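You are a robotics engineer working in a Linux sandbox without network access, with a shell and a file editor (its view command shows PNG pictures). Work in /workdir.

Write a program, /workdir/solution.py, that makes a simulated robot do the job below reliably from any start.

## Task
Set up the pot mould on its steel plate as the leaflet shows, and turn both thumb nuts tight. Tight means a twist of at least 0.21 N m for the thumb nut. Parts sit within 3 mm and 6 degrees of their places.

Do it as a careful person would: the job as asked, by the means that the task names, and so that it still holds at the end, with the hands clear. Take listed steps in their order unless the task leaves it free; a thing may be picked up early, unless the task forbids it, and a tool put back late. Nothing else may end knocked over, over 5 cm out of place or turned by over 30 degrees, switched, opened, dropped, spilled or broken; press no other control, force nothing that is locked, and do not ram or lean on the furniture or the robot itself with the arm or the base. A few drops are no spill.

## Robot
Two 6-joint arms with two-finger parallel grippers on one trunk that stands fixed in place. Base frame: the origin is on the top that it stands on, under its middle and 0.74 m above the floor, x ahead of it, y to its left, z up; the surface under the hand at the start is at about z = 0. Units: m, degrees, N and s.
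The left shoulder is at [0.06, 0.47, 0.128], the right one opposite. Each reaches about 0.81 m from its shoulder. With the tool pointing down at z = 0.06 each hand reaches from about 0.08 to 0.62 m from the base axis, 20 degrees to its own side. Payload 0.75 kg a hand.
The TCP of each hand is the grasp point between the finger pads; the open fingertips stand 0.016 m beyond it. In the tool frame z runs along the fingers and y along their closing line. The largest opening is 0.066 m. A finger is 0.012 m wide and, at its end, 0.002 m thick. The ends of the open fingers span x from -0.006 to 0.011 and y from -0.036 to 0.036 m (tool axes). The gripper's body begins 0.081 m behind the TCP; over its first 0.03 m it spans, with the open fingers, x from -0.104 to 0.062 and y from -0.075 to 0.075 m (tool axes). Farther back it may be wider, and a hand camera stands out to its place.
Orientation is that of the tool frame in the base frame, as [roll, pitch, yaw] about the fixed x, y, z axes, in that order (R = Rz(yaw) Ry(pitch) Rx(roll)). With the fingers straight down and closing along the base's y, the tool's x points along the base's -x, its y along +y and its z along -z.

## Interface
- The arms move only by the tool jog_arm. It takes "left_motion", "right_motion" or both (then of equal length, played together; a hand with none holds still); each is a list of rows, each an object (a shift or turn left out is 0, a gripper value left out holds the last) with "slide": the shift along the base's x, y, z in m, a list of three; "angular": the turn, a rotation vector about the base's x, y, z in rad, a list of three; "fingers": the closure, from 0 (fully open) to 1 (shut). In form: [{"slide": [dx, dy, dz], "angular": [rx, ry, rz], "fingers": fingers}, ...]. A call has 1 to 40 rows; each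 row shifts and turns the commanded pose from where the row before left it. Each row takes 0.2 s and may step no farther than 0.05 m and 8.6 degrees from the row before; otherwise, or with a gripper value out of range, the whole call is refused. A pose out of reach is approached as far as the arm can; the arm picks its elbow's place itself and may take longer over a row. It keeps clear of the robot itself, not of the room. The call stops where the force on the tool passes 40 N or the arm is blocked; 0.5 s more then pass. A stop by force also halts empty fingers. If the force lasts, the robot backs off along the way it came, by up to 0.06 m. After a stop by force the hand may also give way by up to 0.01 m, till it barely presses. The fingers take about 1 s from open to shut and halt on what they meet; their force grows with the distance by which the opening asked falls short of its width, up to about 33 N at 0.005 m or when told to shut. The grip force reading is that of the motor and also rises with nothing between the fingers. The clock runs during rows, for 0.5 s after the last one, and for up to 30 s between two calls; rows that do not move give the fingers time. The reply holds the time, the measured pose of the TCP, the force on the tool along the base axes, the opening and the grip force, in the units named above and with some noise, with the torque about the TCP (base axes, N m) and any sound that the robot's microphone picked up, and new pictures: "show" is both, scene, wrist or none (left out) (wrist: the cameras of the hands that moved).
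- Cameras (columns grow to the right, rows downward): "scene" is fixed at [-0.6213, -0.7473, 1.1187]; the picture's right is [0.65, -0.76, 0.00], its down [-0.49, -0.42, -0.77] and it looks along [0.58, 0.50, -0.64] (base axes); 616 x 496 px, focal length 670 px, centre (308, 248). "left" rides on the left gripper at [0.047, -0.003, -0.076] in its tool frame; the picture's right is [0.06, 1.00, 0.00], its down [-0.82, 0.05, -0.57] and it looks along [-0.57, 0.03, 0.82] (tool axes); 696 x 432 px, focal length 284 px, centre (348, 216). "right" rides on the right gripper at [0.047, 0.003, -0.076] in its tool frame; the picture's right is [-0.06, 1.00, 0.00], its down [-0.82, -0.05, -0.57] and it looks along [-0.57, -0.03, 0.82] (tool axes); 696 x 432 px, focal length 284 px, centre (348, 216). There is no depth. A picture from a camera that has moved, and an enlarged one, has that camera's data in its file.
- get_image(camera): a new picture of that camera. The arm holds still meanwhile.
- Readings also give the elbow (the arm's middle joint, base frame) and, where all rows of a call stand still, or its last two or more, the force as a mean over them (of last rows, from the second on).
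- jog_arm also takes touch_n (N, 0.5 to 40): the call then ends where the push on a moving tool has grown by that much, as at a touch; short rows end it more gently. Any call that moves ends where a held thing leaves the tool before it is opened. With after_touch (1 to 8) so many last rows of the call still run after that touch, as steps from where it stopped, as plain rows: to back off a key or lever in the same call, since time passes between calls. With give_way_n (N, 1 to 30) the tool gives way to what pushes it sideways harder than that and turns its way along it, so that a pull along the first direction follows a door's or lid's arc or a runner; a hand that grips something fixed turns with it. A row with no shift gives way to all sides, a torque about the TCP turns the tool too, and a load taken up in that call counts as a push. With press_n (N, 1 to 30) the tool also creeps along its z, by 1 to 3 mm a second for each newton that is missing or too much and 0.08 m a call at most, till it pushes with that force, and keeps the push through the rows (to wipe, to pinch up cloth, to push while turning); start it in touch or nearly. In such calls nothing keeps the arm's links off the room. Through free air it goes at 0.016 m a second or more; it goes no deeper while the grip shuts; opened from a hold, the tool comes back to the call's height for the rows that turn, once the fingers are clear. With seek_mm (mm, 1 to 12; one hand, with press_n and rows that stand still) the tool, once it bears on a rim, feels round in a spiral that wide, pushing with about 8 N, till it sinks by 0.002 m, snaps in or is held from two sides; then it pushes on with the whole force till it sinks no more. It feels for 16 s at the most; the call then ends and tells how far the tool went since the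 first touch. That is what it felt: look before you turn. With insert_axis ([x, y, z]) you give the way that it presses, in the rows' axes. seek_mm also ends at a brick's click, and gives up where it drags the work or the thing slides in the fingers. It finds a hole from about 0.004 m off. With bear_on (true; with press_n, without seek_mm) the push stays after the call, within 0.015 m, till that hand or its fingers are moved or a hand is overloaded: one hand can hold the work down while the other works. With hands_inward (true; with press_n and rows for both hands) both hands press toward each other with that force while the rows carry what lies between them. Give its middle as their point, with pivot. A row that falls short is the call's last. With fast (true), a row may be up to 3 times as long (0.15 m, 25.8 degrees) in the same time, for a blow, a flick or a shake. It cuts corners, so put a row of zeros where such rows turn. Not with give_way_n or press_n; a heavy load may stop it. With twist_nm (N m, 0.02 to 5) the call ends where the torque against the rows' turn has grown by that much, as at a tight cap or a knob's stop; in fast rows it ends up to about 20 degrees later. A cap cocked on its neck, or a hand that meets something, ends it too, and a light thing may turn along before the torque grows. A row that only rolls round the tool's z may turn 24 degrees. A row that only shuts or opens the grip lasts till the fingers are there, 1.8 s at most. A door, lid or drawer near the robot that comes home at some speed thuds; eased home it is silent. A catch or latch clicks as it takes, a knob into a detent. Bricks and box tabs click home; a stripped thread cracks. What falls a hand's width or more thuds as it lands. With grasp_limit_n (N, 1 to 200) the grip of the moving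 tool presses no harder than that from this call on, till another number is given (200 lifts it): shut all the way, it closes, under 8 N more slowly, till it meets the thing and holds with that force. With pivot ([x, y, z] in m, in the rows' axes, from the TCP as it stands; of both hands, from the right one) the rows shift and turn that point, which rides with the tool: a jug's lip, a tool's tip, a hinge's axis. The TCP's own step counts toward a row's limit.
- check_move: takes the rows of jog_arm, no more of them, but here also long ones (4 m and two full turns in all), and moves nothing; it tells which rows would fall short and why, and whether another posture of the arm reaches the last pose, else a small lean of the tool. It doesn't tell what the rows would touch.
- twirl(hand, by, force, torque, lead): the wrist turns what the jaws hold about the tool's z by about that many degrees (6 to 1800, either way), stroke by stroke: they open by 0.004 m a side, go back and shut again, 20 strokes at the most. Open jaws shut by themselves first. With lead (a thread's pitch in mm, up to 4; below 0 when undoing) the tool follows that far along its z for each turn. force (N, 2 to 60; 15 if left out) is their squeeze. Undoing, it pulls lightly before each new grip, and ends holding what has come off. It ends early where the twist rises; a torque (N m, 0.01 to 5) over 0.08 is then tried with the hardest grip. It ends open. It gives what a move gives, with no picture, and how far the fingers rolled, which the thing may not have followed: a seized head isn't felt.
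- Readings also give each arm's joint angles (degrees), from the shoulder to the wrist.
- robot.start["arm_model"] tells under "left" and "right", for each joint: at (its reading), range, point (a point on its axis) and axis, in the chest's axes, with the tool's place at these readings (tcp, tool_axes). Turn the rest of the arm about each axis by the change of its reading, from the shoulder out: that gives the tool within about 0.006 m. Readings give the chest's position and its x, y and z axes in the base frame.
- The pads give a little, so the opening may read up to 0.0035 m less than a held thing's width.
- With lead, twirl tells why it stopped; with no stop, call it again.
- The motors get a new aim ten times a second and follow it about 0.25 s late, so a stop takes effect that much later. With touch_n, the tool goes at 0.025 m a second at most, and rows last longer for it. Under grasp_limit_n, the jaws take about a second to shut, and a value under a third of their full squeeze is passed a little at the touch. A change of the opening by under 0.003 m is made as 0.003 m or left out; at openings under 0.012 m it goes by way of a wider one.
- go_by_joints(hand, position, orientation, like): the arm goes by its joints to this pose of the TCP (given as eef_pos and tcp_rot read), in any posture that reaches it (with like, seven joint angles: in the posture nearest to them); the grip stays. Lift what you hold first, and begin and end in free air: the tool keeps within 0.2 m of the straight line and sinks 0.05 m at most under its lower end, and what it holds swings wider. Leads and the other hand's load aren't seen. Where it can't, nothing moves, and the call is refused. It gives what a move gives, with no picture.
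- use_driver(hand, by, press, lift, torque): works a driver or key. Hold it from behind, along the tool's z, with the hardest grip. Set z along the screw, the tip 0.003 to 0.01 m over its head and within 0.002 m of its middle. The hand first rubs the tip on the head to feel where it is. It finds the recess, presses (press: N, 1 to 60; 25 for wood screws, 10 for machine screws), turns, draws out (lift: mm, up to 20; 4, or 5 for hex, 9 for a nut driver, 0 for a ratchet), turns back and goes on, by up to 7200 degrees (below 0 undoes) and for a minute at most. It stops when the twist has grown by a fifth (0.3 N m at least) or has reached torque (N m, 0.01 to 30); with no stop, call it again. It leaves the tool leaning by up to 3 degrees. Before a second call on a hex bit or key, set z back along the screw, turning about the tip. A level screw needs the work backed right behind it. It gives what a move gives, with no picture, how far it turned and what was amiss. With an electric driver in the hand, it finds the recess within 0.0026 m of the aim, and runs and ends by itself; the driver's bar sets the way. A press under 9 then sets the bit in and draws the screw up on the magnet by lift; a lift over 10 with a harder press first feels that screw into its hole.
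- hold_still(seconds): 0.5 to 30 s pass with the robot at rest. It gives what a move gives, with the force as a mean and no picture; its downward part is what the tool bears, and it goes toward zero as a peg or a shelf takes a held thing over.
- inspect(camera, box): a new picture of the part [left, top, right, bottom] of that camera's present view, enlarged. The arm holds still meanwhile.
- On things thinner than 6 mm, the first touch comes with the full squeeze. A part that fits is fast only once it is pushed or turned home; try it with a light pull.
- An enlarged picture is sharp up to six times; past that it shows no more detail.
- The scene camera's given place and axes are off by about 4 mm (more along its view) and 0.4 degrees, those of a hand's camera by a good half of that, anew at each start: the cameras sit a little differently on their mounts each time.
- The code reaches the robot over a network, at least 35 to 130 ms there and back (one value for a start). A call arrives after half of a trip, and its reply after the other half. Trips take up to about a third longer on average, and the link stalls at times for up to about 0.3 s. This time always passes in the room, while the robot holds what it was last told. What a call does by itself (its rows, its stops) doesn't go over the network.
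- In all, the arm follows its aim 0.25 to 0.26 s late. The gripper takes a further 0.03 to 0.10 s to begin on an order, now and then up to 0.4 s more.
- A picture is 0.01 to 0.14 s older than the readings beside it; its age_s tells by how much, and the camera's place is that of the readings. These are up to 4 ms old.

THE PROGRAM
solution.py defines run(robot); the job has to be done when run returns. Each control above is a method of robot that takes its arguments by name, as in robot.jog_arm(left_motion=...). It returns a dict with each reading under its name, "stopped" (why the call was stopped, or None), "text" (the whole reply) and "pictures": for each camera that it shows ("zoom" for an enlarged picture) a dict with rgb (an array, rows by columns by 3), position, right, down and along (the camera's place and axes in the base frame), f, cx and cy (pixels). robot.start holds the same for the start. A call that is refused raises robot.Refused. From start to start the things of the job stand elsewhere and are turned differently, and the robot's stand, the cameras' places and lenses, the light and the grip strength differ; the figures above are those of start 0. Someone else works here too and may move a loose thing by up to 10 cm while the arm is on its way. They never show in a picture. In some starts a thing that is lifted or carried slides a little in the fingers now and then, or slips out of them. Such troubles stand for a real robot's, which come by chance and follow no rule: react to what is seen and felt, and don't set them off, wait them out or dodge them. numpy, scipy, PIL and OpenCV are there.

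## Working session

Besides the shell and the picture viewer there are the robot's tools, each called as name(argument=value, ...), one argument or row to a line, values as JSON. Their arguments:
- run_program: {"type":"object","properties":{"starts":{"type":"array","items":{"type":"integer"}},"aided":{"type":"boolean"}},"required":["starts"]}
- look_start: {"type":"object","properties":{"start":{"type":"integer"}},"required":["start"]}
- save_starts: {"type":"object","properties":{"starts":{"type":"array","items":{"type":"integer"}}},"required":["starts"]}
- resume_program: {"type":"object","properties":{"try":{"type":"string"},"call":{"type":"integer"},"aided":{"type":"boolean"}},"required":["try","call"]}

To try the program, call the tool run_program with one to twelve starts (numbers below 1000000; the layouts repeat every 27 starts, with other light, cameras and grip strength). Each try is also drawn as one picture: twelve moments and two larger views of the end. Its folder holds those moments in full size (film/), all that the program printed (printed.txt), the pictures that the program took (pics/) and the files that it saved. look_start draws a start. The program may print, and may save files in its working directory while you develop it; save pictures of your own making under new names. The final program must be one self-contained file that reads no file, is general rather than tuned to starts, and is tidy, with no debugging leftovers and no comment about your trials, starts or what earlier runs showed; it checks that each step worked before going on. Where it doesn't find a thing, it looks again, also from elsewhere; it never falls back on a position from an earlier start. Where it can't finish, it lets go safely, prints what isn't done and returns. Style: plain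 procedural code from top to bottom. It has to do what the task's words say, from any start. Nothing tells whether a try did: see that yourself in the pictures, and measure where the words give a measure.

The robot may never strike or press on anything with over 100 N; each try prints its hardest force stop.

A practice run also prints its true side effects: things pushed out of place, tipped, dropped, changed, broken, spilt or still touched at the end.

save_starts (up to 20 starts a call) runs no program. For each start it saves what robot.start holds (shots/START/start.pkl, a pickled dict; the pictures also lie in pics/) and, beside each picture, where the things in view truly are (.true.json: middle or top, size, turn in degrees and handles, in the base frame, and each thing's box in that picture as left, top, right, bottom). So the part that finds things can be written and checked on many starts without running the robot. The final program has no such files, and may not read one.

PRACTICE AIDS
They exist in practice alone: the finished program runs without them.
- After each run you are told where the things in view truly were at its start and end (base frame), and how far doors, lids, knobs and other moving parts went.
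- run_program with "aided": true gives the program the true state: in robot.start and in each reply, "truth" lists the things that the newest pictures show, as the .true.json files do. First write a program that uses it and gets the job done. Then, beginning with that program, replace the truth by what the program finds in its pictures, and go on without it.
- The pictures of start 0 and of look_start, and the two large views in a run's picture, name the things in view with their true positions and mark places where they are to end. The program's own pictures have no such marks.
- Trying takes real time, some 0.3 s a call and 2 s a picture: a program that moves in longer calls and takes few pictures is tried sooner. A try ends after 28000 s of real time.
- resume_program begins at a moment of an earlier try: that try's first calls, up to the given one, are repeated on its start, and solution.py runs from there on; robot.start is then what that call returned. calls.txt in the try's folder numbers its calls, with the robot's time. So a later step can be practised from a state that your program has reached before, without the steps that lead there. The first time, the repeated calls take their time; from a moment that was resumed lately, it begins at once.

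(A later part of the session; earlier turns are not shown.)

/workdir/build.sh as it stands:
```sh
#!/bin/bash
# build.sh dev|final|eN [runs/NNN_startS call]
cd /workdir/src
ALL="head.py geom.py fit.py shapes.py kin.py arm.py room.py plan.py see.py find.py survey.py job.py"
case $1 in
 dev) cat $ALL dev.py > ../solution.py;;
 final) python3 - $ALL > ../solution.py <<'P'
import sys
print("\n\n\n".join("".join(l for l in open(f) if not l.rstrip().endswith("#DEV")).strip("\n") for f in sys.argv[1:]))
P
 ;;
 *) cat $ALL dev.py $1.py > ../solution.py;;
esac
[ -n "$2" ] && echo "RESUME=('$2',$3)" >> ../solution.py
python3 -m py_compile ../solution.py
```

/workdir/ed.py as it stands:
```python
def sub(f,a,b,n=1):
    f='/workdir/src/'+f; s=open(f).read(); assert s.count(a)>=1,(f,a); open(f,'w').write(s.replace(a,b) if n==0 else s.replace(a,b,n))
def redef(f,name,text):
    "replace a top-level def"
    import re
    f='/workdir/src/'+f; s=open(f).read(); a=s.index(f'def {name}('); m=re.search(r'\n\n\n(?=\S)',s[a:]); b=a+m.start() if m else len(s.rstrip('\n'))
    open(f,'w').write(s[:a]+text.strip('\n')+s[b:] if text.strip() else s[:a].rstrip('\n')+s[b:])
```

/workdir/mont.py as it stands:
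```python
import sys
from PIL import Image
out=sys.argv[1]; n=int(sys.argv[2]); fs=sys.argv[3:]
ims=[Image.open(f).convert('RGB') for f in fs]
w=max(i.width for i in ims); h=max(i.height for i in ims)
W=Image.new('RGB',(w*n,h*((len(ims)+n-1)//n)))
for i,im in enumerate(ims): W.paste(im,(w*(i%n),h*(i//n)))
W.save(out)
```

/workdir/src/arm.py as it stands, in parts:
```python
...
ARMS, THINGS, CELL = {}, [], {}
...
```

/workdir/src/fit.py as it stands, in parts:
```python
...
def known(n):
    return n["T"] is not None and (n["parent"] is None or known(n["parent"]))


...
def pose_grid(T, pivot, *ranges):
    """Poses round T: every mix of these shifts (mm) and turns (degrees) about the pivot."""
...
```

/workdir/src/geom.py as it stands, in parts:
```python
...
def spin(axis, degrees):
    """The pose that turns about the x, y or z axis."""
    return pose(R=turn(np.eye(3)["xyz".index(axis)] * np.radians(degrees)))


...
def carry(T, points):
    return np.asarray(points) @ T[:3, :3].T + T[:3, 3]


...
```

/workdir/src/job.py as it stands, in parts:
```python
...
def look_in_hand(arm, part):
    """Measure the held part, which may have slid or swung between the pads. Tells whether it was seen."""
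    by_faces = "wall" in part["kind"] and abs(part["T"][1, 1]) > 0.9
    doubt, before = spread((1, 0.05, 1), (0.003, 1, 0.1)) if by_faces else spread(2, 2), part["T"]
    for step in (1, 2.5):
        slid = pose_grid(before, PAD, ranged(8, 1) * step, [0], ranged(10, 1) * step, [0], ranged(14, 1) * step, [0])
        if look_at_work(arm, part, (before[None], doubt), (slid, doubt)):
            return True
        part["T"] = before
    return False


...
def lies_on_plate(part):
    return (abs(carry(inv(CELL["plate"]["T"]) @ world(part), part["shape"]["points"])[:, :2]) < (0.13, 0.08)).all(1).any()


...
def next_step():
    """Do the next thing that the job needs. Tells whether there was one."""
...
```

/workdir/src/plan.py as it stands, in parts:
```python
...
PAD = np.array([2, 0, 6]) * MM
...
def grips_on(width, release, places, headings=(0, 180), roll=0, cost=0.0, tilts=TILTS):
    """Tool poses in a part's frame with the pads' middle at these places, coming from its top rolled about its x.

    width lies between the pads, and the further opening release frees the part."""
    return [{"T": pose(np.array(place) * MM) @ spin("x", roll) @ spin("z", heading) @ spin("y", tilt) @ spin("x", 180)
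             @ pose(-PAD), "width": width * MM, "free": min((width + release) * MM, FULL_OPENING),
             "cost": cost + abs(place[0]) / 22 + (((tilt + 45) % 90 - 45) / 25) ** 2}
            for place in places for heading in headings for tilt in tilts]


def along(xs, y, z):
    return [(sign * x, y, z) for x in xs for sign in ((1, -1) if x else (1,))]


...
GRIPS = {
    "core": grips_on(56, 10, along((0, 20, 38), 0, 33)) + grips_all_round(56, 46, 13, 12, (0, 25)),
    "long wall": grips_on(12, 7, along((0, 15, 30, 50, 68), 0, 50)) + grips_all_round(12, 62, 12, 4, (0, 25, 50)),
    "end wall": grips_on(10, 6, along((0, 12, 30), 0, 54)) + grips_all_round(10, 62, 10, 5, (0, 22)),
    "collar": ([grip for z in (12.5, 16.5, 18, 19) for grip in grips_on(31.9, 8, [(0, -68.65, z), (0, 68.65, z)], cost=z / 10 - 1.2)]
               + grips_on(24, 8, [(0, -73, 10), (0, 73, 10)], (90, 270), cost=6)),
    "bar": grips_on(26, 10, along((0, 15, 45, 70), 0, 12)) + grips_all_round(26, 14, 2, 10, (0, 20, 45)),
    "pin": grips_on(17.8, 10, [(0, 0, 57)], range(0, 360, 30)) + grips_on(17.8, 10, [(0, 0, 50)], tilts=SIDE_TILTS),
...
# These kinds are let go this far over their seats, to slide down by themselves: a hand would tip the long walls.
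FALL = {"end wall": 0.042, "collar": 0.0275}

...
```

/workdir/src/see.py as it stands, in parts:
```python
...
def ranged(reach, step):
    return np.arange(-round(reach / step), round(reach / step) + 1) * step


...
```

```bash
cd /workdir && cat src/see.py src/survey.py
```

```text
# ---------------------------------------------------------------- looking and measuring

ERROR_SPREAD = np.r_[np.radians([0.7, 0.7, 0.7, 3, 3, 3]), spread(1, 0.3)]
HAND_SPREAD = spread(1.2, 0.3)
UPRIGHT_SPREAD = spread((0.5, 0.5, 0.003), (0.003, 0.003, 0.3))
# The share of its outline that each kind has to show at a close look.
GOOD_MATCH = {"core": 0.8, "long wall": 0.58, "end wall": 0.53, "collar": 0.72, "bar": 0.82, "pin": 0.65, "nut": 0.72}


def ranged(reach, step):
    return np.arange(-round(reach / step), round(reach / step) + 1) * step


def all_bodies():
    return standing() + [body for arm in ARMS.values() for body in arm_bodies(arm)]


def middle_of(thing):
    return carry(world(thing), thing["shape"]["middle"])


def corners_of(*things):
    return np.concatenate([carry(world(thing), thing["shape"]["corners"]) for thing in things])


def snap(name, points=None):
    """A new view by this camera, enlarged round the points where that is worth it."""
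    lens = CELL["lenses"][name]
    size = lens["size"]
    pixels = np.array([(0, 0), size]) if points is None else np.clip(project(lens, points)[0], 0, size)
    half = size * max(((np.ptp(pixels, axis=0) + 24) / size).max(), 1 / 5) / 2
    if half[0] > 0.42 * size[0]:
        picture = CELL["robot"].get_image(camera=name)["pictures"][name]
    else:
        middle = np.clip((pixels.min(0) + pixels.max(0)) / 2, half, size - half)
        box = [int(edge) for edge in np.r_[middle - half, middle + half]]
        picture = CELL["robot"].inspect(camera=name, box=box)["pictures"]["zoom"]
    return make_view(picture, lens["camera"])


def snapshot(view, anchor=None):
    """A copy of the view, with its camera and the robot in it fixed as they are now, or tied to the anchor."""
    frame = pose() if anchor is None else inv(world(anchor))
    robot = [node(frame @ world(body), body["shape"], anchor) for arm in ARMS.values() for body in arm_bodies(arm)]
    camera = node(frame @ world(view["camera"]), None, anchor)
    return dict(view, camera=camera, robot=robot + [CELL["fixtures"]], fields={})


def fit_mount(arm, views):
    """Find where the camera really sits from the fingers' edges in its views."""
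    fingers, shifts = list(arm["fingers"].values()), ranged(6, 1)
    arm["camera"]["T"] = arm["given mount"]
    hand = arm["hand"]["T"]
    grid = pose_grid(pose(), np.zeros(3), shifts, shifts, shifts, [0], [0], [0])
    scores = sum(edge_scores(view, finger, [], hand @ grid @ finger["T"], 2)[0] for finger in fingers for view in views)
    arm["camera"]["T"] = inv(grid[scores.argmax()]) @ arm["given mount"]
    result = fit(views, fingers, [], [(arm["camera"], arm["given mount"], spread(2.5, 0.02))], [1, 0.6, 0.4])
    log("mount", arm["side"], fmt(gap(arm["given mount"], arm["camera"]["T"])), result[1].round(2))  #DEV


def sight_plate(arm, view, doubt):
    """Find the hand's pose from the plate in its view, if it is off by up to doubt degrees, and keep the sighting.

    Gives the view, tied to the plate, in a list that is empty if the plate wasn't seen."""
    hand, plate, bodies, views = arm["hand"], CELL["plate"], all_bodies(), []
    angles = ranged(doubt, 0.7)
    grid = pose_grid(pose(), world(arm["camera"])[:3, 3], [0], [0], [0], angles, angles, ranged(doubt, 1.5))
    scores = edge_scores(view, plate, bodies, grid @ plate["T"], 3, 200)[0]
    hand["T"] = inv(grid[scores.argmax()]) @ hand["T"]
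    covariance, share, count = fit([view], [plate], bodies, [(hand, hand["T"], spread(15, 3))], [8, 5, 3, 2, 1.5])
    log("sight", arm["side"], np.degrees(arm["read"]).round(), fmt(gap(true_pose(arm["side"], arm["read"], arm["errors"]), hand["T"])), share.round(2), count)  #DEV
    keep(view, [plate], "sight")  #DEV
    if share[0] > 0.55 and count[0] > 120:
        weights = np.linalg.cholesky(np.linalg.inv(4 * covariance + np.diag(spread(0.3, 0.06) ** 2))).T
        CELL["sightings"].append((arm["side"], arm["read"], inv(plate["T"]) @ hand["T"], weights))
        views.append(snapshot(view, plate))
        solve_errors()
    update_arm(arm)
    return views


def solve_errors():
    """Find the joints' errors and the plate's place that best explain all sightings."""
    sigma, first = np.r_[ERROR_SPREAD, ERROR_SPREAD, 0.02, 0.02, 0.05], CELL["plate"]["T"]

    def unpack(z):
        x = z * sigma
        return {"left": x[:12], "right": x[12:24]}, nudged(first, np.array([x[24], x[25], 0, 0, 0, x[26]]))

    def misfit(z):
        errors, plate = unpack(z)
        misses = np.array([weights @ gap(plate @ seen, true_pose(side, read, errors[side]))
                           for side, read, seen, weights in CELL["sightings"]])
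        return np.r_[z, (misses / (1 + (misses ** 2).sum(1, keepdims=True) / 60) ** 0.25).ravel()]

    result = least_squares(misfit, np.r_[np.r_[ARMS["left"]["errors"], ARMS["right"]["errors"]] / sigma[:24], 0, 0, 0],
                           method="lm", ftol=1e-4)
    errors, CELL["plate"]["T"] = unpack(result.x)
    CELL["misfit"] = np.linalg.norm(result.fun[27:].reshape(-1, 6), axis=1).round(1)  #DEV
    for side, arm in ARMS.items():
        arm["errors"] = errors[side]
        update_arm(arm)


def sightings_by(arm):
    return sum(sighting[0] == arm["side"] for sighting in CELL["sightings"])


def calibrate(arm):
    """Learn the arm's errors by looking at the plate from several sides. Gives the views."""
    shots, views = [], []
    for distance, dip, swing, roll in ((0.27, 70, 25, 55), (0.27, 70, -25, -55), (0.33, 38, 35, -25), (0.33, 38, -35, 25),
                                       (0.24, 88, 0, 0), (0.3, 55, 0, 0), (0.26, 50, 0, 85), (0.26, 50, 0, -85),
                                       (0.35, 60, 15, 30), (0.35, 60, -15, -30)):
        if len(views) >= 5:
            break
        points = carry(CELL["plate"]["T"], [(-0.04, 0, 0.02), (0.04, 0, 0.02)])
        q = viewpoint(arm, points, distance, dip, outward(arm, points.mean(0)) + swing,
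                      standing() + arm_bodies(other_arm(arm)), roll)
        if q is not None and travel(arm, q):
            shots.append(snap(arm["side"]))
            if len(shots) == 2:
                fit_mount(arm, shots)
            views += sight_plate(arm, shots[-1], 9 if sightings_by(arm) < 2 else 4)
    if len(views) < 3:
        raise Failed(f"the {arm['side']} hand's camera doesn't show the plate clearly")
    return views


def search_near(views, thing, shifts, turns, bodies, lengthwise=None, blur=2):
    """Put the thing at the likeliest of the poses round its own, level with it."""
    T = world(thing)
    frame = flat(*middle_of(thing)[:2], yaw_of(T))
    shifts_along = shifts if lengthwise is None else lengthwise
    grid = frame @ pose_grid(pose(), np.zeros(3), shifts_along, shifts, [0], [0], [0], turns) @ inv(frame) @ T
    best = grid[sum(edge_scores(view, thing, bodies, grid, blur, 150)[0] for view in views).argmax()]
    thing["T"] = thing["T"] @ inv(T) @ best


def resting_spread(T):
    """Six standard deviations, in its own axes, for a thing that rests in about this pose."""
    upward = T[2, :3] ** 2
    return spread(np.sqrt(25 - 24.9 * upward), np.sqrt(0.04 + 16 * upward))


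def look_at_part(arm, part):
    """Measure a loose part from the hand above it. Tells whether it is there.

    A long part is also tried farther along its own line. A later guess counts only if it fits clearly better."""
    hand, before, bodies, radius = arm["hand"], part["T"], all_bodies(), part["shape"]["radius"]
    views = [snap(arm["side"], corners_of(part) + 0.02 * np.sign(corners_of(part) - middle_of(part)))]
    shifts = (0, -0.04, 0.04, -0.08, 0.08) if radius > 0.05 and lean_of(before) < 2 else (0,)
    read, best = hand["T"], None
    for shift, guess in itertools.product(shifts, look_alikes(part) if lean_of(before) < 2 else [before]):
        hand["T"], part["T"] = read, guess @ pose((shift, 0, 0))
        search_near(views, part, ranged(12, 1), ranged(6, 1.5), bodies, ranged(12 + 120 * radius, 1.5))
        free = [(part, part["T"], resting_spread(part["T"])), (hand, read, HAND_SPREAD)]
        _, (share,), (count,) = fit(views, [part], bodies, free, [2, 1.2, 0.8])
        log("    guess", shift, fmt(gap(before, part["T"])), round(share, 2), count)  #DEV
        if best is None or (share > best[0] + 0.04 and share * count > 0.8 * best[0] * best[1]):
            best = share, count, part["T"], hand["T"]
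    share, count, part["T"], hand["T"] = best
    log("  look", part["kind"], fmt(gap(before, part["T"])), "hand", fmt(gap(read, hand["T"])), round(share, 2), count)  #DEV
    keep(views[0], [part], "look")  #DEV
    doubts = len(failed_grips(part, before)) + part["fell"]
    seen = count > 30 and share > max(GOOD_MATCH[part["kind"]] - 0.08 * doubts, 0.5)
    if seen:
        keep_trim(arm)
    update_arm(arm)
    return seen


def restore(free):
    for n, T, _ in free:
        n["T"] = T


def poses_of(nodes):
    return [(n, n["T"], None) for n in nodes]


def mould_match(result):
    """The matched share of the plate, or that of the parts on it if it is greater."""
    _, share, count = result
    return max(share[0], share[1:] @ count[1:] / (count[1:].sum() + 50))


def sight_mould(views, mould, bodies, hands):
    """Find the hands' poses from the mould in their views, and the mould's if it has been shifted."""
    plate = mould[0]
    match = mould_match(fit(views, mould, bodies, hands, [3, 2]))
    if match > 0.62:
        return
    unshifted = poses_of([plate] + [hand for hand, _, _ in hands])
    restore(hands)
    search_near(views, plate, ranged(36, 3), ranged(12, 1.5), bodies, ranged(99, 3), 4)
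    free = hands + [(plate, plate["T"], spread((4, 4, 0.003), (0.003, 0.003, 2)))]
    shifted = mould_match(fit(views, mould, bodies, free, [4, 3, 2]))
    log("  PLATE", fmt(gap(unshifted[0][1], plate["T"])), round(match, 2), round(shifted, 2))  #DEV
    if shifted < max(match + 0.08, 0.45):
        restore(unshifted)
        if match < 0.35:
            restore(hands)
            plate["doubted"] = True
            raise Failed("the plate isn't in its place")


def look_at_work(arm, part, *trials):
    """Measure the part and the hand against the mould, with both hands' cameras. Tells whether the part is there.

    A trial holds poses to try for the part, in the frame that it hangs on, and six standard deviations.
    A later trial counts only if it fits clearly better."""
    watcher, plate, bodies = other_arm(arm), CELL["plate"], all_bodies()
    mould = [plate] + [thing for thing in THINGS if thing["parent"] is plate and thing is not part]
    mould *= int(np.linalg.norm((middle_of(part) - middle_of(plate))[:2]) < 0.125 and not plate["doubted"])
    views = [snap(arm["side"]), snap(watcher["side"], corners_of(part, *mould[:1]))]
    if part["shape"]["radius"] < 0.04:
        around = middle_of(part) + 0.035 * np.r_[np.eye(3), -np.eye(3)]
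        views += [snap(arm["side"], around), snap(watcher["side"], around)]
    free = [(a["hand"], a["hand"]["T"], HAND_SPREAD) for a in (arm, watcher)]
    if mould:
        sight_mould(views[:2], mould, bodies, free)
    walls = [thing for thing in mould if thing["kind"] == "long wall" and not thing["doubted"]]
    free += [(wall, wall["T"], UPRIGHT_SPREAD) for wall in walls if "wall" in part["kind"]]
    start, results = poses_of([part] + [n for n, _, _ in free]), []
    for poses, doubt in trials:
        restore(start)
        frame = world(part) @ inv(part["T"])
        part["T"] = poses[sum(edge_scores(view, part, bodies, frame @ poses, 2, 120)[0] for view in views).argmax()]
        _, share, count = fit(views, [part] + mould, bodies, free + [(part, part["T"], doubt)], [2, 1.2, 0.8])
        results.append((share[0] - 0.05 * len(results), share, count, poses_of(n for n, _, _ in start)))
    _, share, count, poses = max(results, key=lambda result: result[0])
    restore(poses)
    log("  work", part["kind"], fmt(gap(start[0][1], part["T"])), "hand", fmt(gap(free[0][1], arm["hand"]["T"])), np.round([r[1][0] for r in results], 2), share[1:].round(2), count, [fmt(gap(T, n["T"])) for n, T, _ in free[2:]])  #DEV
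    for view in views: keep(view, [part] + mould, "work")  #DEV
    for a in (arm, watcher):
        keep_trim(a)
    for wall, matched, shown in zip(mould, share[1:], count[1:]):
        free_standing = part["kind"] in ("long wall", "end wall", "collar") and any(wall is other for other in walls)
        if free_standing and shown > 150 and matched < (0.32 if arm["held"] else 0.4):
            wall["doubted"] = wall["fell"] = True
            raise Failed("a long wall has fallen over")
    return share[0] > 0.45 and count[0] > 30
# ---------------------------------------------------------------- getting to know the table

KINDS = ("plate", "leaflet", "collar", "core", "end wall", "end wall", "bar", "holder", "long wall", "long wall",
         "pin", "pin", "nut", "nut")
TABLE = np.array([(x, y, z) for x in (-0.15, 0.65) for y in (-0.45, 0.55) for z in (0, 0.1)])
OVER_ALL, OVER_PARTS = 0.28, 0.12
LOOKOUTS = ((45, 90), (45, -90), (45, 0), (10, 0), (85, 0), (80, 90), (15, -90), (105, -60), (60, 45))


def first_look():
    """Find the plate and the leaflet with the hands high over everything. Gives the views."""
    plate, leaflet = THINGS[:2]
    views = []
    for arm in ARMS.values():
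        drawn_in = np.where([0, 1, 1, 0, 1, 0], raised(arm, 0), arm["q"])
        move(arm, eased(arm["q"], drawn_in))
    for inward in (40, 65, 15, 85):
        arrived = [arm for arm in ARMS.values() if travel(arm, raised(arm, inward))]
        scene, shots = snapshot(snap("scene", TABLE)), [snap(arm["side"]) for arm in arrived]
        for arm, shot in zip(arrived, shots):
            fit_mount(arm, [shot])
        for view in [scene] + [snapshot(shot) for shot in shots]:
            if CELL["sightings"] or find(plate, [view], roughly=view is not scene):
                views += [view for arm, shot in zip(arrived, shots) for view in sight_plate(arm, shot, 9)]
            if CELL["sightings"]:
                break
        views.append(scene)
        if CELL["sightings"] and find_leaflet(leaflet, views):
            CELL["back limit"], CELL["floor"] = corners_of(leaflet)[:, 0].max(), OVER_PARTS
            return views
    raise Failed("the plate and the leaflet can't be made out")


def align_scene():
    """Find how the scene camera really stands from the plate and the leaflet in its view."""
    plate, leaflet, camera = *THINGS[:2], CELL["lenses"]["scene"]["camera"]
    view, given, place = snap("scene", corners_of(plate, leaflet)), camera["T"], leaflet["T"]
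    angles, bodies = ranged(1.2, 0.15), all_bodies()[1:]
    grid = pose_grid(pose(), given[:3, 3], [0], [0], [0], angles, angles, angles[::2])
    camera["T"] = inv(grid[edge_scores(view, plate, bodies, grid @ plate["T"], 2, 150)[0].argmax()]) @ given
    free = [(camera, given, spread(6, 0.5)), (leaflet, place, spread((4, 4, 0.1), (0.05, 0.05, 1)))]
    _, share, count = fit([view], [plate, leaflet], bodies, free, [8, 5, 3, 2])
    log("scene", fmt(gap(given, camera["T"])), share.round(2), count)  #DEV
    keep(view, [plate, leaflet], "scene")  #DEV
    if share[0] < 0.65 or count[0] < 100:
        camera["T"], leaflet["T"] = given, place


def look_round(inward, roll):
    """Views of the table by both hands, from high up."""
    arrived = [arm for arm in ARMS.values() if travel(arm, raised(arm, inward, roll=roll), FULL_OPENING)]
    return [snapshot(snap(arm["side"])) for arm in arrived]


def look_down_at(point):
    """Views of the table round this point by both hands."""
    views = []
    for arm in ARMS.values():
        q = viewpoint(arm, np.array([(*point[:2], 0.02)]), 0.33, 70, outward(arm, point), standing() + arm_bodies(other_arm(arm)))
        if q is not None and travel(arm, q, FULL_OPENING):
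            views.append(snapshot(snap(arm["side"])))
        make_way(arm, arm_bodies(other_arm(arm)))
    return views


def come_to_rest(part):
    """Make a fallen part's pose exact where it lies level, or on the table, and take the handiest of those that look the same."""
    T, shape = part["T"], part["shape"]
    if part["kind"] in EITHER_WAY_UP and T[2, 2] < 0:
        T = T @ half_turn(shape, "x")
    if part["kind"] == "pin":
        T = T @ spin("z", np.degrees(np.arctan2(-T[2, 1], -T[2, 0])))
    upward = max((rest[2, :3] for rest in resting_turns()), key=lambda way: way @ T[2, :3])
    tilt, middle = np.cross(T[:3, :3] @ upward, (0, 0, 1)), carry(T, shape["middle"])
    if np.linalg.norm(tilt) < 0.0012 / shape["radius"] + 0.015:
        T = pose(middle, turn(tilt)) @ pose(-middle) @ T
    part["T"] = on_table(T[None].copy(), shape)[0] if carry(T, shape["corners"])[:, 2].min() < 0.005 else T


def fit_all_ways(wide, close, part):
    """Fit a fallen part, which may lie anyhow, to wide and close views. Gives the matched share of its outline."""
    shape, bodies = part["shape"], standing()[1:]
    for scale in 0.72 ** np.arange(8):
        poses = scattered(part["T"][None], shape, scale * np.repeat([0.003 + 0.06 * shape["radius"], 0.14], 3), 1200)
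        scores = sum(edge_scores(view, part, bodies, poses, 1 + (scale > 0.3), 150)[0] for view in wide)
        part["T"] = poses[scores.argmax()]
    share, count = fit_thing(close, part, 3, HAND_SPREAD)
    log("    close", fmt(gap(pose(), part["T"])), round(share, 2), count)  #DEV
    return share * count / (count + 40)


def look_closely(part):
    """Find out from nearby, and from several sides, how a fallen part lies. Its place is forgotten if it isn't there."""
    wide, close, results = [], [], []
    points = corners_of(part) + 0.012 * np.sign(corners_of(part) - middle_of(part))
    for arm in ARMS.values():
        for dip, swing in ((42, 35), (55, -35)):
            q = viewpoint(arm, points, 0.17 + part["shape"]["radius"], dip, outward(arm, middle_of(part)) + swing,
                          standing() + arm_bodies(other_arm(arm)))
            if q is not None and travel(arm, q, FULL_OPENING):
                wide.append(snapshot(snap(arm["side"])))
                close.append(snapshot(snap(arm["side"], points)))
        make_way(arm, arm_bodies(other_arm(arm)))
    dump(part, wide, close)  #DEV
    if wide:
        maps = [colour_map(view, part, True) for view in wide]
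        for part["T"] in guesses_for(part, wide, maps, part["T"], 0.05) + [part["last"]] * (part["last"] is not None):
            for part["T"] in look_alikes(part)[:1 if part["kind"] == "pin" else None]:
                results.append((fit_all_ways(wide, close, part) + 0.015 * part["T"][2, 2], part["T"]))
            if max(match for match, _ in results) > 0.75:
                break
        match, part["T"] = max(results, key=lambda result: result[0])
        log("CLOSE", part["kind"], round(match, 2), (middle_of(part) * 1e3).round(), part["T"][2, :3].round(2), spy(part, True))  #DEV
        for view in close: keep(view, [part], "close")  #DEV
        if match < 0.57:
            part["T"] = None
            return
    come_to_rest(part)


def survey():
    """Find the things whose places aren't known, from as many lookouts as it takes, and from three at least if they are many.

    A lost thing is first looked for near its last place."""
    CELL["floor"], plate = OVER_PARTS, CELL["plate"]
    lost = [thing for thing in THINGS if thing["T"] is None]
    least = 3 if len(lost) > 8 else 1
    views = [view for thing in lost[:3] if thing["last"] is not None for view in look_down_at(carry(thing["last"], thing["shape"]["middle"]))]
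    for count, (inward, roll) in enumerate(LOOKOUTS, 1):
        views += look_round(inward, roll)
        if count == 1 and least > 1:
            align_scene()
        if count % 3 == 1:
            views.append(snapshot(snap("scene", TABLE)))
        for thing in lost:
            thing["fell"] |= thing["T"] is None and thing["kind"] in GRIPS and count > least + 3
            if thing["T"] is None and count >= least + thing["fell"] and find(thing, views, within=0.12 + 0.01 * count ** 2):
                log("SURVEY", count, thing["kind"], fmt(gap(pose(), thing["T"])))  #DEV
                if thing is plate and plate["T"][:3, 0] @ CELL["plate axis"] < 0:
                    plate["T"] = plate["T"] @ spin("z", 180)
        if all(thing["T"] is not None for thing in lost):
            break
    else:
        raise Failed("not found: " + ", ".join(thing["kind"] for thing in lost if thing["T"] is None))
    CELL["floor"] = 0.0
    for thing in lost:
        if thing["fell"]:
            look_closely(thing)


def all_in_place(arm):
    """Whether the loose things in the hand's view still stand where they did. The places of others are forgotten."""
    view, shifts = snapshot(snap(arm["side"])), ranged(16, 4)
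    for thing in standing(*THINGS[:2])[1:]:
        if thing["parent"] is None:
            poses = pose_grid(thing["T"], np.zeros(3), shifts, shifts, [0], [0], [0], [0])
            scores, areas = colour_scores([view], [colour_map(view, thing, True)], thing["shape"], poses)
            if areas.min() > 0 and (scores / areas).max() < -0.55:
                log("MOVED", thing["kind"], (scores / areas).max(), areas.mean() * 1e4)  #DEV
                keep(view, [thing], "moved")  #DEV
                forget(thing)
    return all(thing["T"] is not None for thing in THINGS)
```

```bash
cd /workdir && cp -r src src_bak6 && cat > src/e18.py <<'E'
GRIPS["collar"] = grips_on(7.9, 5, [(x, y, 12) for x in (-82.65, 82.65) for y in (0, -15, 15)], (90, 270))
for g in GRIPS["collar"]: g["cost"] += -82.65/22 + abs(carry(g["T"],PAD)[1])*20
FALL["collar"] = 0.0245
def assemble():
    for _ in range(5):
        next_step()
        if any(t["kind"]=="collar" and t["parent"] is CELL["plate"] for t in THINGS) or any(t["kind"]=="collar" and lies_on_plate(t) for t in THINGS if known(t)): break
E
grep -a -B1 "PLAN collar" runs/039_start74/log.txt | head -3; ./build.sh e18 runs/039_start75 303
```

```text
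[568] CK 296
[568] PLAN collar right seated tilt 0 cost 0.5 grip [  0. -69.  16.] [ 0.379 -0.375 -0.   ] [ 0.475 -0.1    0.039] [-0. -0.  1.]
--
```

resume_program(
  try="039_start75",
  call=303,
)

```text
start 75: the program ran to its end; ended at 619 s after 29 calls; force stops 0; side effects: none; picture: runs/040_start75/film.png
truly, at the start (base frame, m): mould plate middle [0.338, -0.05, 0.051], turned -90.0 degrees; mould core middle [0.172, -0.207, 0.023], turned 125.0 degrees; long wall middle [0.175, 0.266, 0.031], turned -18.0 degrees; end wall middle [0.286, 0.287, 0.031], turned -87.0 degrees; long wall middle [0.352, 0.439, 0.031], turned -101.0 degrees; end wall middle [0.321, 0.155, 0.031], turned -97.0 degrees; collar middle [0.482, -0.336, 0.006], turned 8.0 degrees; clamp bar middle [0.17, 0.019, 0.007], turned -82.0 degrees; drain pin middle [0.262, 0.154, 0.03], turned -72.0 degrees; drain pin middle [0.406, 0.132, 0.03], turned 134.0 degrees; thumb nut middle [0.454, 0.2, 0.009], turned 93.0 degrees; thumb nut middle [0.465, -0.156, 0.009], turned -64.0 degrees; pin holder middle [0.418, 0.305, 0.011], turned -90.0 degrees; leaflet middle [0.603, 0.242, 0.133], turned -90.0 degrees
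truly, at the end (base frame, m): mould plate middle [0.338, -0.05, 0.051], turned -90.0 degrees; mould core middle [0.338, -0.05, 0.033], turned 90.0 degrees; long wall middle [0.386, -0.05, 0.041], turned 90.0 degrees; end wall middle [0.338, 0.016, 0.041], turned -180.0 degrees; long wall middle [0.29, -0.05, 0.041], turned -90.0 degrees; end wall middle [0.338, -0.116, 0.041], turned -180.0 degrees; collar middle [0.339, -0.05, 0.046], turned 90.0 degrees; clamp bar middle [0.17, 0.019, 0.007], turned -82.0 degrees; drain pin middle [0.262, 0.154, 0.03], turned -72.0 degrees; drain pin middle [0.406, 0.132, 0.03], turned 134.0 degrees; thumb nut middle [0.454, 0.2, 0.009], turned 93.0 degrees; thumb nut middle [0.465, -0.156, 0.009], turned -64.0 degrees; pin holder middle [0.418, 0.305, 0.011], turned -90.0 degrees; leaflet middle [0.603, 0.242, 0.133], turned -90.0 degrees
```

```bash
cd /workdir && cut -c1-175 runs/040_start75/log.txt | grep -v guess; rm -f v/a.png; python3 mont.py v/a.png 2 $(ls runs/040_start75/k*work* | tail -4)
```

```text
[566] PLAN collar right seated tilt 0 cost 0.2 grip [-83.   0.  13.] [ 0.537 -0.312 -0.   ] [ 0.331 -0.052  0.039] [ 0. -0.  1.]
[574]   look collar  -2.1  -0.1  -0.0 /  0.2  -0.2   0.2 hand   0.0   0.1   0.5 / -0.4   0.3   0.0 0.77 298.0
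k1 [582]    settle  -1.2   0.6  -0.8 / -0.1  -0.0  -0.2 miss 1.71
[585]    settle   0.3  -0.6   0.5 /  0.0  -0.1   0.2 miss 0.68
[587]   at grip True  -0.6  -0.7   0.3 /  0.1   0.0   0.1
[588]   gripped 0.0074  -0.3  -0.3  -0.1 /  0.2  -0.0   0.1
[592]   lifted 0.0074  -0.3  -0.2  -6.7 / -0.3   1.1   0.1
[592]    route right [array([ 20.,  18.,  97.,   1.,  66., 104.]), array([23., 13., 90., -2., 68., 88.]), array([51., 15., 86., -0., 79., 51.])]
[597]   work collar   0.4  -0.4   1.3 /  1.9  -0.5  -0.2 hand   0.7   0.1  -1.0 /  0.2   0.3   0.1 [0.42 0.84] [0.88 0.98 0.54 0.67 0.65 0.8 ] [852. 519. 322. 396. 250. 426. 9
k2 k3 [603]    settle   0.3   1.0  -0.1 /  0.1  -0.2  -0.1 miss 1.82
[606]    settle   0.1  -0.6  -0.6 /  0.1  -0.0   0.3 miss 1.35
[609]    settle   0.3   0.0   0.7 / -0.1   0.0   0.0 miss 0.39
[609]   work collar   0.9  -0.0   0.6 /  0.2  -0.4  -0.1 hand   0.3  -0.2   0.2 / -0.1   0.1  -0.1 [0.79 0.79] [0.92 0.95 0.69 0.72 0.68 0.67] [968. 468. 361. 110. 261. 412. 3
k4 k5 [609]   line up  -0.2   0.3   0.0 / -0.3   0.3   0.0 miss 0.57
[612]   work collar  -0.2   0.0   0.1 / -0.1   0.2   0.0 hand   0.0   0.3   0.1 / -0.1  -0.0   0.1 [0.86 0.86] [0.81 0.96 0.51 0.81 0.64 0.78] [881. 446. 334. 210. 268. 416. 5
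k6 k7 [612]   dip collar [4.7 4.8 5.2 5.3]  -0.0   0.4  27.5 / -0.0   0.2   0.1
[619]   work collar   1.0   0.0   0.0 /  0.0   0.0   0.2 hand   0.2  -0.3  -0.5 /  0.1   0.1   0.0 [0.86 0.88] [0.81 0.98 0.52 0.72 0.7  0.82] [496. 555. 355. 391. 287. 543. 8
k8 k9 [619]   RESULT collar True True   0.0  -1.0  -0.0 /  0.0  -0.0   0.2 
[619] END real 29 cpu 8
```

View /workdir/v/a.png

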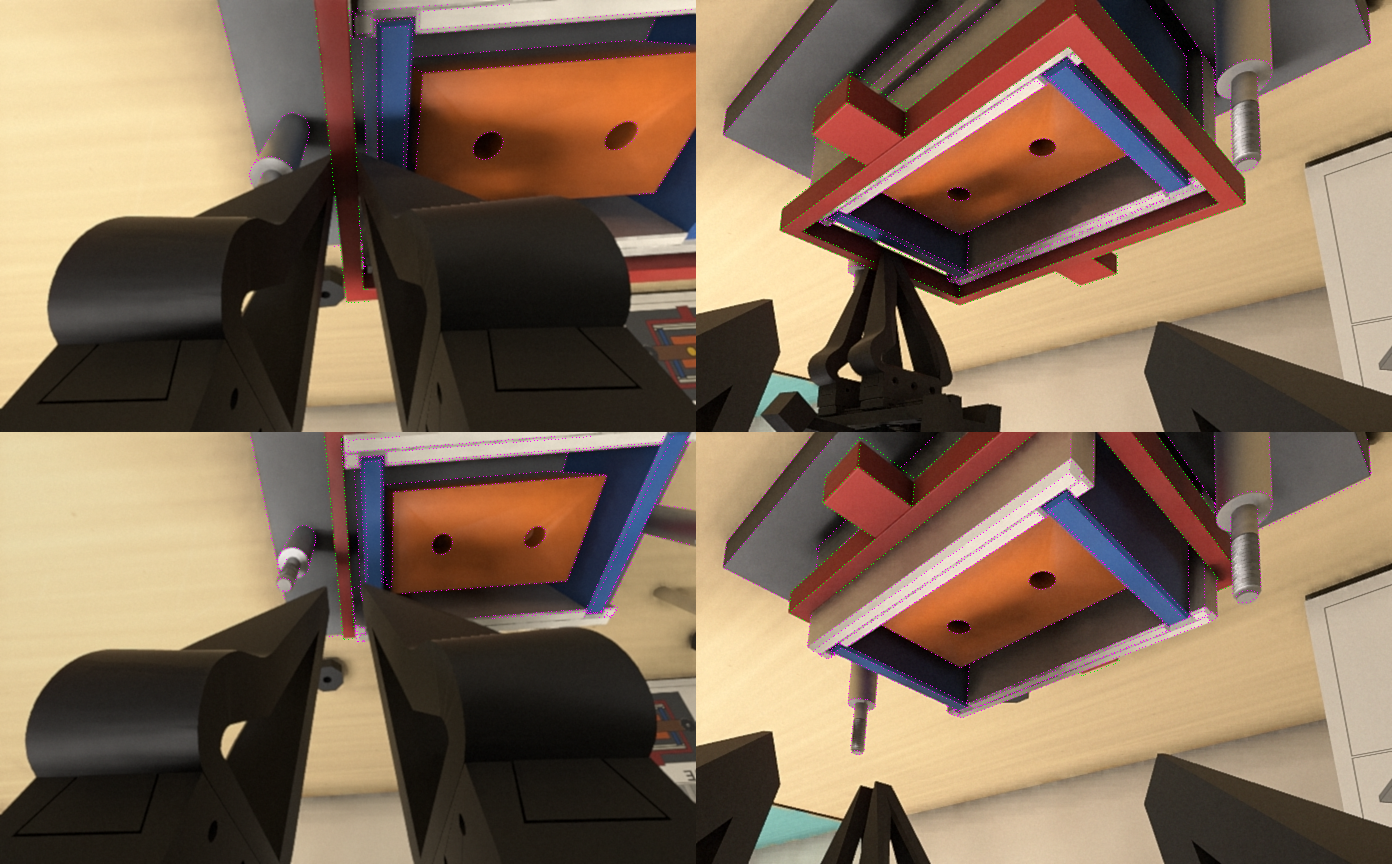

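```bash
cd /workdir && sed -i 's/(x, y, 12) for/(x, y, 17.5) for/' src/e18.py && python3 - <<'E'
from ed import *
sub('job.py','''    for step in (1, 2.5):
        slid = pose_grid(before, PAD, ranged(8, 1) * step, [0], ranged(10, 1) * step, [0], ranged(14, 1) * step, [0])
''','''    droops = ranged(4 * (part["kind"] == "collar"), 2)
    for step in (1, 2.5):
        slid = pose_grid(before, PAD, ranged(8, 1) * step, [0], ranged(10, 1) * step, droops * step, ranged(14, 1) * step, [0])
''')
E
./build.sh e18 runs/039_start75 303
```

```text
(no output)
```

resume_program(
  try="039_start75",
  call=303,
)

```text
start 75: the program ran to its end; ended at 633 s after 34 calls; force stops 0; side effects: none; picture: runs/041_start75/film.png
truly, at the start (base frame, m): mould plate middle [0.338, -0.05, 0.051], turned -90.0 degrees; mould core middle [0.172, -0.207, 0.023], turned 125.0 degrees; long wall middle [0.175, 0.266, 0.031], turned -18.0 degrees; end wall middle [0.286, 0.287, 0.031], turned -87.0 degrees; long wall middle [0.352, 0.439, 0.031], turned -101.0 degrees; end wall middle [0.321, 0.155, 0.031], turned -97.0 degrees; collar middle [0.482, -0.336, 0.006], turned 8.0 degrees; clamp bar middle [0.17, 0.019, 0.007], turned -82.0 degrees; drain pin middle [0.262, 0.154, 0.03], turned -72.0 degrees; drain pin middle [0.406, 0.132, 0.03], turned 134.0 degrees; thumb nut middle [0.454, 0.2, 0.009], turned 93.0 degrees; thumb nut middle [0.465, -0.156, 0.009], turned -64.0 degrees; pin holder middle [0.418, 0.305, 0.011], turned -90.0 degrees; leaflet middle [0.603, 0.242, 0.133], turned -90.0 degrees
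truly, at the end (base frame, m): mould plate middle [0.338, -0.05, 0.051], turned -90.0 degrees; mould core middle [0.338, -0.05, 0.033], turned 90.0 degrees; long wall middle [0.386, -0.05, 0.041], turned 90.0 degrees; end wall middle [0.338, 0.016, 0.041], turned 180.0 degrees; long wall middle [0.29, -0.05, 0.041], turned -90.0 degrees; end wall middle [0.338, -0.116, 0.041], turned -180.0 degrees; collar middle [0.338, -0.049, 0.046], turned 90.0 degrees; clamp bar middle [0.17, 0.019, 0.007], turned -82.0 degrees; drain pin middle [0.262, 0.154, 0.03], turned -72.0 degrees; drain pin middle [0.406, 0.132, 0.03], turned 134.0 degrees; thumb nut middle [0.454, 0.2, 0.009], turned 93.0 degrees; thumb nut middle [0.465, -0.156, 0.009], turned -64.0 degrees; pin holder middle [0.418, 0.305, 0.011], turned -90.0 degrees; leaflet middle [0.603, 0.242, 0.133], turned -90.0 degrees
```

```bash
cd /workdir && cut -c1-175 runs/041_start75/log.txt | grep -v guess
```

```text
[566] PLAN collar right seated tilt 0 cost 0.2 grip [-83.   0.  18.] [ 0.537 -0.312 -0.   ] [ 0.331 -0.052  0.039] [ 0. -0.  1.]
[574]   look collar  -1.9  -0.5  -0.0 /  0.3  -0.2   0.1 hand   0.0   0.1   0.6 / -0.6   0.3   0.0 0.75 318.0
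k1 [582]    settle  -0.8  -0.5  -2.0 / -0.1   0.1  -0.2 miss 1.30
[585]    settle   0.7  -0.1   1.2 / -0.1  -0.4   0.2 miss 1.13
[588]    settle  -0.2  -1.3   2.2 / -0.0   0.0   0.0 miss 1.17
[589]   at grip True  -1.2  -1.0   1.2 /  0.0   0.1   0.0
[591]   gripped 0.0074  -1.0  -0.6   0.6 /  0.1  -0.1  -0.1
[595]   lifted 0.0074  -0.4  -0.4  -6.5 / -0.5   1.1   0.0
[595]    route right [array([ 20.,  17.,  96.,   1.,  67., 104.]), array([41., 13., 81.,  7., 74., 70.]), array([51., 16., 87., -0., 77., 51.])]
[600]   work collar   0.0  -0.8   3.8 /  3.5  -0.5   0.2 hand   1.2  -0.2  -1.5 /  0.1   0.3   0.1 [0.38 0.79] [0.8  0.96 0.47 0.61 0.71 0.78] [924. 523. 300. 400. 215. 431. 8
k2 k3 [606]    settle   0.3  -0.9  -4.2 /  0.2   0.1  -0.5 miss 2.70
[610]    settle   0.0   0.3   1.0 / -0.3  -0.1   0.2 miss 0.97
[610]   work collar   0.7   0.1   0.2 / -0.1  -0.5  -0.1 hand  -0.3   0.5   0.5 / -0.2   0.0  -0.1 [0.81 0.82] [0.91 0.96 0.73 0.7  0.71 0.64] [962. 472. 388. 142. 263. 395. 3
k4 k5 [610]   line up   0.6   1.2   0.7 / -0.5   0.3   0.2 miss 2.04
[615]    settle   0.1  -0.4   0.4 / -0.2   0.0   0.4 miss 1.62
[618]    settle  -0.3   1.9   0.1 / -0.2   0.1  -0.2 miss 2.71
[622]    settle  -0.5   0.5   0.5 /  0.0   0.2   0.1 miss 1.15
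[622]   work collar   0.0  -0.0   0.3 /  0.2   0.0  -0.0 hand  -0.0  -0.2   0.0 /  0.0  -0.0  -0.0 [0.79 0.79] [0.9  0.96 0.76 0.7  0.73 0.6 ] [959. 472. 385. 145. 263. 398. 3
k6 k7 [622]   line up   0.3   0.7   0.2 /  0.2   0.2   0.0 miss 0.99
[625]   work collar  -0.2   0.0   0.0 / -0.1   0.1   0.1 hand   0.4   0.1   0.2 /  0.1   0.0   0.0 [0.87 0.87] [0.83 0.96 0.58 0.83 0.64 0.75] [874. 456. 362. 218. 272. 402. 5
k8 k9 [625]   dip collar [5.4 4.4 5.4 4.4]   0.6   0.4  27.6 /  0.4   0.0   0.0
[633]   work collar   0.8   0.4  -0.0 /  0.0   0.0   0.1 hand  -0.0   0.1  -0.3 /  0.1   0.3  -0.0 [0.9  0.91] [0.84 0.98 0.58 0.65 0.72 0.81] [555. 527. 354. 341. 289. 499. 7
k10 k11 [633]   RESULT collar True True   0.4  -0.8  -0.0 /  0.0  -0.0   0.1 
[633] END real 41 cpu 13
```

```bash
cd /workdir && python3 - <<'E'
from ed import *
sub('plan.py','''             "cost": cost + abs(place[0]) / 22 + (((tilt + 45) % 90 - 45) / 25) ** 2}''','''             "cost": cost + abs(spin("z", heading)[:3, 0] @ place) / 22 + (((tilt + 45) % 90 - 45) / 25) ** 2}''')
sub('plan.py','''    "collar": ([grip for z in (12.5, 16.5, 18, 19) for grip in grips_on(31.9, 8, [(0, -68.65, z), (0, 68.65, z)], cost=z / 10 - 1.2)]
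               + grips_on(24, 8, [(0, -73, 10), (0, 73, 10)], (90, 270), cost=6)),
''','''    "collar": (grips_on(7.9, 5, [place for y in (0, -15, 15, -32, 32) for place in along([82.65], y, 12)], (90, 270))
               + grips_on(31.9, 8, [(0, -68.65, 12), (0, 68.65, 12)], cost=1)
               + grips_on(24, 8, [(0, -73, 10), (0, 73, 10)], (90, 270), cost=3)),
''')
sub('plan.py','"collar": 0.0275}','"collar": 0.0255}')
sub('see.py','"collar": 0.72, "bar"','"collar": 0.7, "bar"')
E
./build.sh dev; cat t10.py; sed -n '/^def fixture_shape/,/^SHAPES/p' src/shapes.py; cat src/kin.py | head -40
```

```text
exec(open('t26.py').read())
import json,time
KIND={'mould plate':'plate','mould core':'core','clamp bar':'bar','drain pin':'pin','thumb nut':'nut','pin holder':'holder'}
class Rb: pass
def setup(s):
    r=Rb(); r.start=pickle.load(open(f'shots/{s}/start.pkl','rb')); begin(r); CELL['floor']=0
    for t in json.load(open(f'shots/{s}/pics/000_scene.true.json'))['things']:
        k=KIND.get(t['name'],t['name']); T=flat(*t['centre'][:2],t['yaw'])
        if k=='long wall': T=T@pose((0,.002,0))
        [x for x in THINGS if x['kind']==k and x['T'] is None][0]['T']=T
        if k=='leaflet': CELL['back limit']=t['centre'][0]+.0965
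def brief(t,p):
    g=carry(p['T'],PAD)*1e3
    return f"{t['kind'][:3]}{'' if p['seated'] else '~'}:{p['side'][0]}{180-lean_of(p['T']):.0f}/{p['cost']:.1f}"+(f"@{abs(g[0]):.0f}" if abs(g[0])>20 else '')+(f"z{g[2]:.0f}w{p['width']*1e3:.0f}" if t['kind']=='collar' else '')
def simulate(upto=None):
    out=[]
    for k in ORDER:
        if k==upto: break
        while (todo:=[t for t in THINGS if t['kind']==k and t['parent'] is None and t['T'] is not None]):
            P=[(plan_move(t,seats_for(k)),i) for i,t in enumerate(todo)]; P=[p for p in P if p[0]]
            if not P or len(out)>22: return out+[k+':NONE']
            p,i=min(P,key=lambda x:x[0]['cost']); t=todo[i]; out.append(brief(t,p)); t['T']=p['end']
            if p['seated']:
                assert take_seat(t)
                if k=='nut': out.append('T%s%d:%d'%((lambda a:(a[0][0],a[1],a[3]-a[2]))(plan_strokes(t))))
    return out
if __name__=='__main__' and len(sys.argv)>1:
  for s in map(int,sys.argv[1:]):
    setup(s); t0=time.time(); out=simulate()
    print(s,f'{time.time()-t0:.0f}s',' '.join(out),flush=True)
def fixture_shape():
    """The camera mast and the arms' feet."""
    solids = [solid(circle(0, 55, 0, 10), circle(0, 55, 85, 10), True),
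              solid(circle(0, 30, 85, 8), circle(-170, 30, 550, 8), True), block(-210, -40, -60, 60, 550, 740)]
    for y in (-470, 470):
        solids += [solid(circle(60, radius, 0, 8) + (0, y, 0), circle(60, radius, top, 8) + (0, y, 0), True)
                   for radius, top in ((108, 22), (75, 165))] + [block(-140, 0, y - 60, y + 60, 0, 50)]
    return make_shape(solids, pitch=1000)


def guard_shape():
    """The space round the arms' feet that the robot keeps its hands out of."""
    solids = [solid(circle(60, 120, 0, 24) + (0, y, 0), circle(60, 120, 75, 24) + (0, y, 0), True) for y in (-470, 470)]
    return make_shape(solids + [block(-140, 60, y - 72, y + 72, 0, 85) for y in (-470, 470)], pitch=1000)


def finger_shape(s):
    """One finger in the tool frame, with its face at y = 0 and its back toward s."""
    def ring(x0, x1, y0, y1, z):
        return [(x0, s * y0, z), (x1, s * y0, z), (x1, s * y1, z), (x0, s * y1, z)]
    solids = [solid(ring(-1.5, 9.5, -0.3, 2, 16), ring(-24, 23, 3, 24, -42), True),
              solid(ring(-24, 27, 2, 26, -42), ring(-30, 33, 2, 28, -56), True),
              solid(ring(-30, 33, 2, 28, -56), ring(-30, 27, 2, 28, -81), True)]
    lines = [((9, 0, 15.6), (-0.95, 0, 15.55)), ((-0.95, 0, 15.55), (-19.1, s * 5.06, -34)),
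             ((9, s * 1.24, 15.6), (17.5, s * 16.2, -24))]
    return make_shape(solids, lines=lines)


SHAPES = {
# ---------------------------------------------------------------- the arms' geometry
# Joints, the same for both arms (rad): waist, shoulder, elbow, forearm roll, wrist bend, tool roll.

SHOULDER = {"left": np.array([0.06, 0.47, 0.128]), "right": np.array([0.06, -0.47, 0.128])}
UPPER_ARM, ELBOW_OFFSET, FOREARM, WRIST_TO_TCP = 0.3, 0.06, 0.3, 0.1998


def joint_frames(side, q):
    """The frames after each joint, and last that of the tool."""
    links = [(SHOULDER[side], 2), ((0, 0, 0), 1), ((ELBOW_OFFSET, 0, UPPER_ARM), 1), ((0, 0, FOREARM), 2),
             ((0, 0, 0), 1), ((0, 0, 0), 2)]
    T, frames = np.eye(4), []
    for (shift, axis), angle in zip(links, q):
        c, s = np.cos(angle), np.sin(angle)
        T = T @ pose(shift, [[c, -s, 0], [s, c, 0], [0, 0, 1]] if axis == 2 else [[c, 0, s], [0, 1, 0], [-s, 0, c]])
        frames.append(T)
    return frames + [T @ pose((0, 0, WRIST_TO_TCP))]


def tool_pose(side, q):
    return joint_frames(side, q)[-1]


def joints_for(side, T):
    """The joints that give this tool pose, elbow up and wrist bent down, or None out of reach."""
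    x, y, z = T[:3, 3] - WRIST_TO_TCP * T[:3, 2] - SHOULDER[side]
    upper, crook = np.hypot(UPPER_ARM, ELBOW_OFFSET), np.arctan2(ELBOW_OFFSET, UPPER_ARM)
    cosine = (x * x + y * y + z * z - upper ** 2 - FOREARM ** 2) / (2 * upper * FOREARM)
    if abs(cosine) > 1:
        return None
    bend = np.arccos(cosine)
    rise = np.arctan2(np.hypot(x, y), z) - np.arctan2(FOREARM * np.sin(bend), upper + FOREARM * cosine)
    q = np.array([np.arctan2(y, x), rise - crook, bend + crook, 0, 0, 0])
    M = joint_frames(side, q[:3])[2][:3, :3].T @ T[:3, :3]
    q[3:] = np.arctan2(M[1, 2], M[0, 2]), np.arccos(np.clip(M[2, 2], -1, 1)), np.arctan2(M[2, 1], -M[2, 0])
    return q
```

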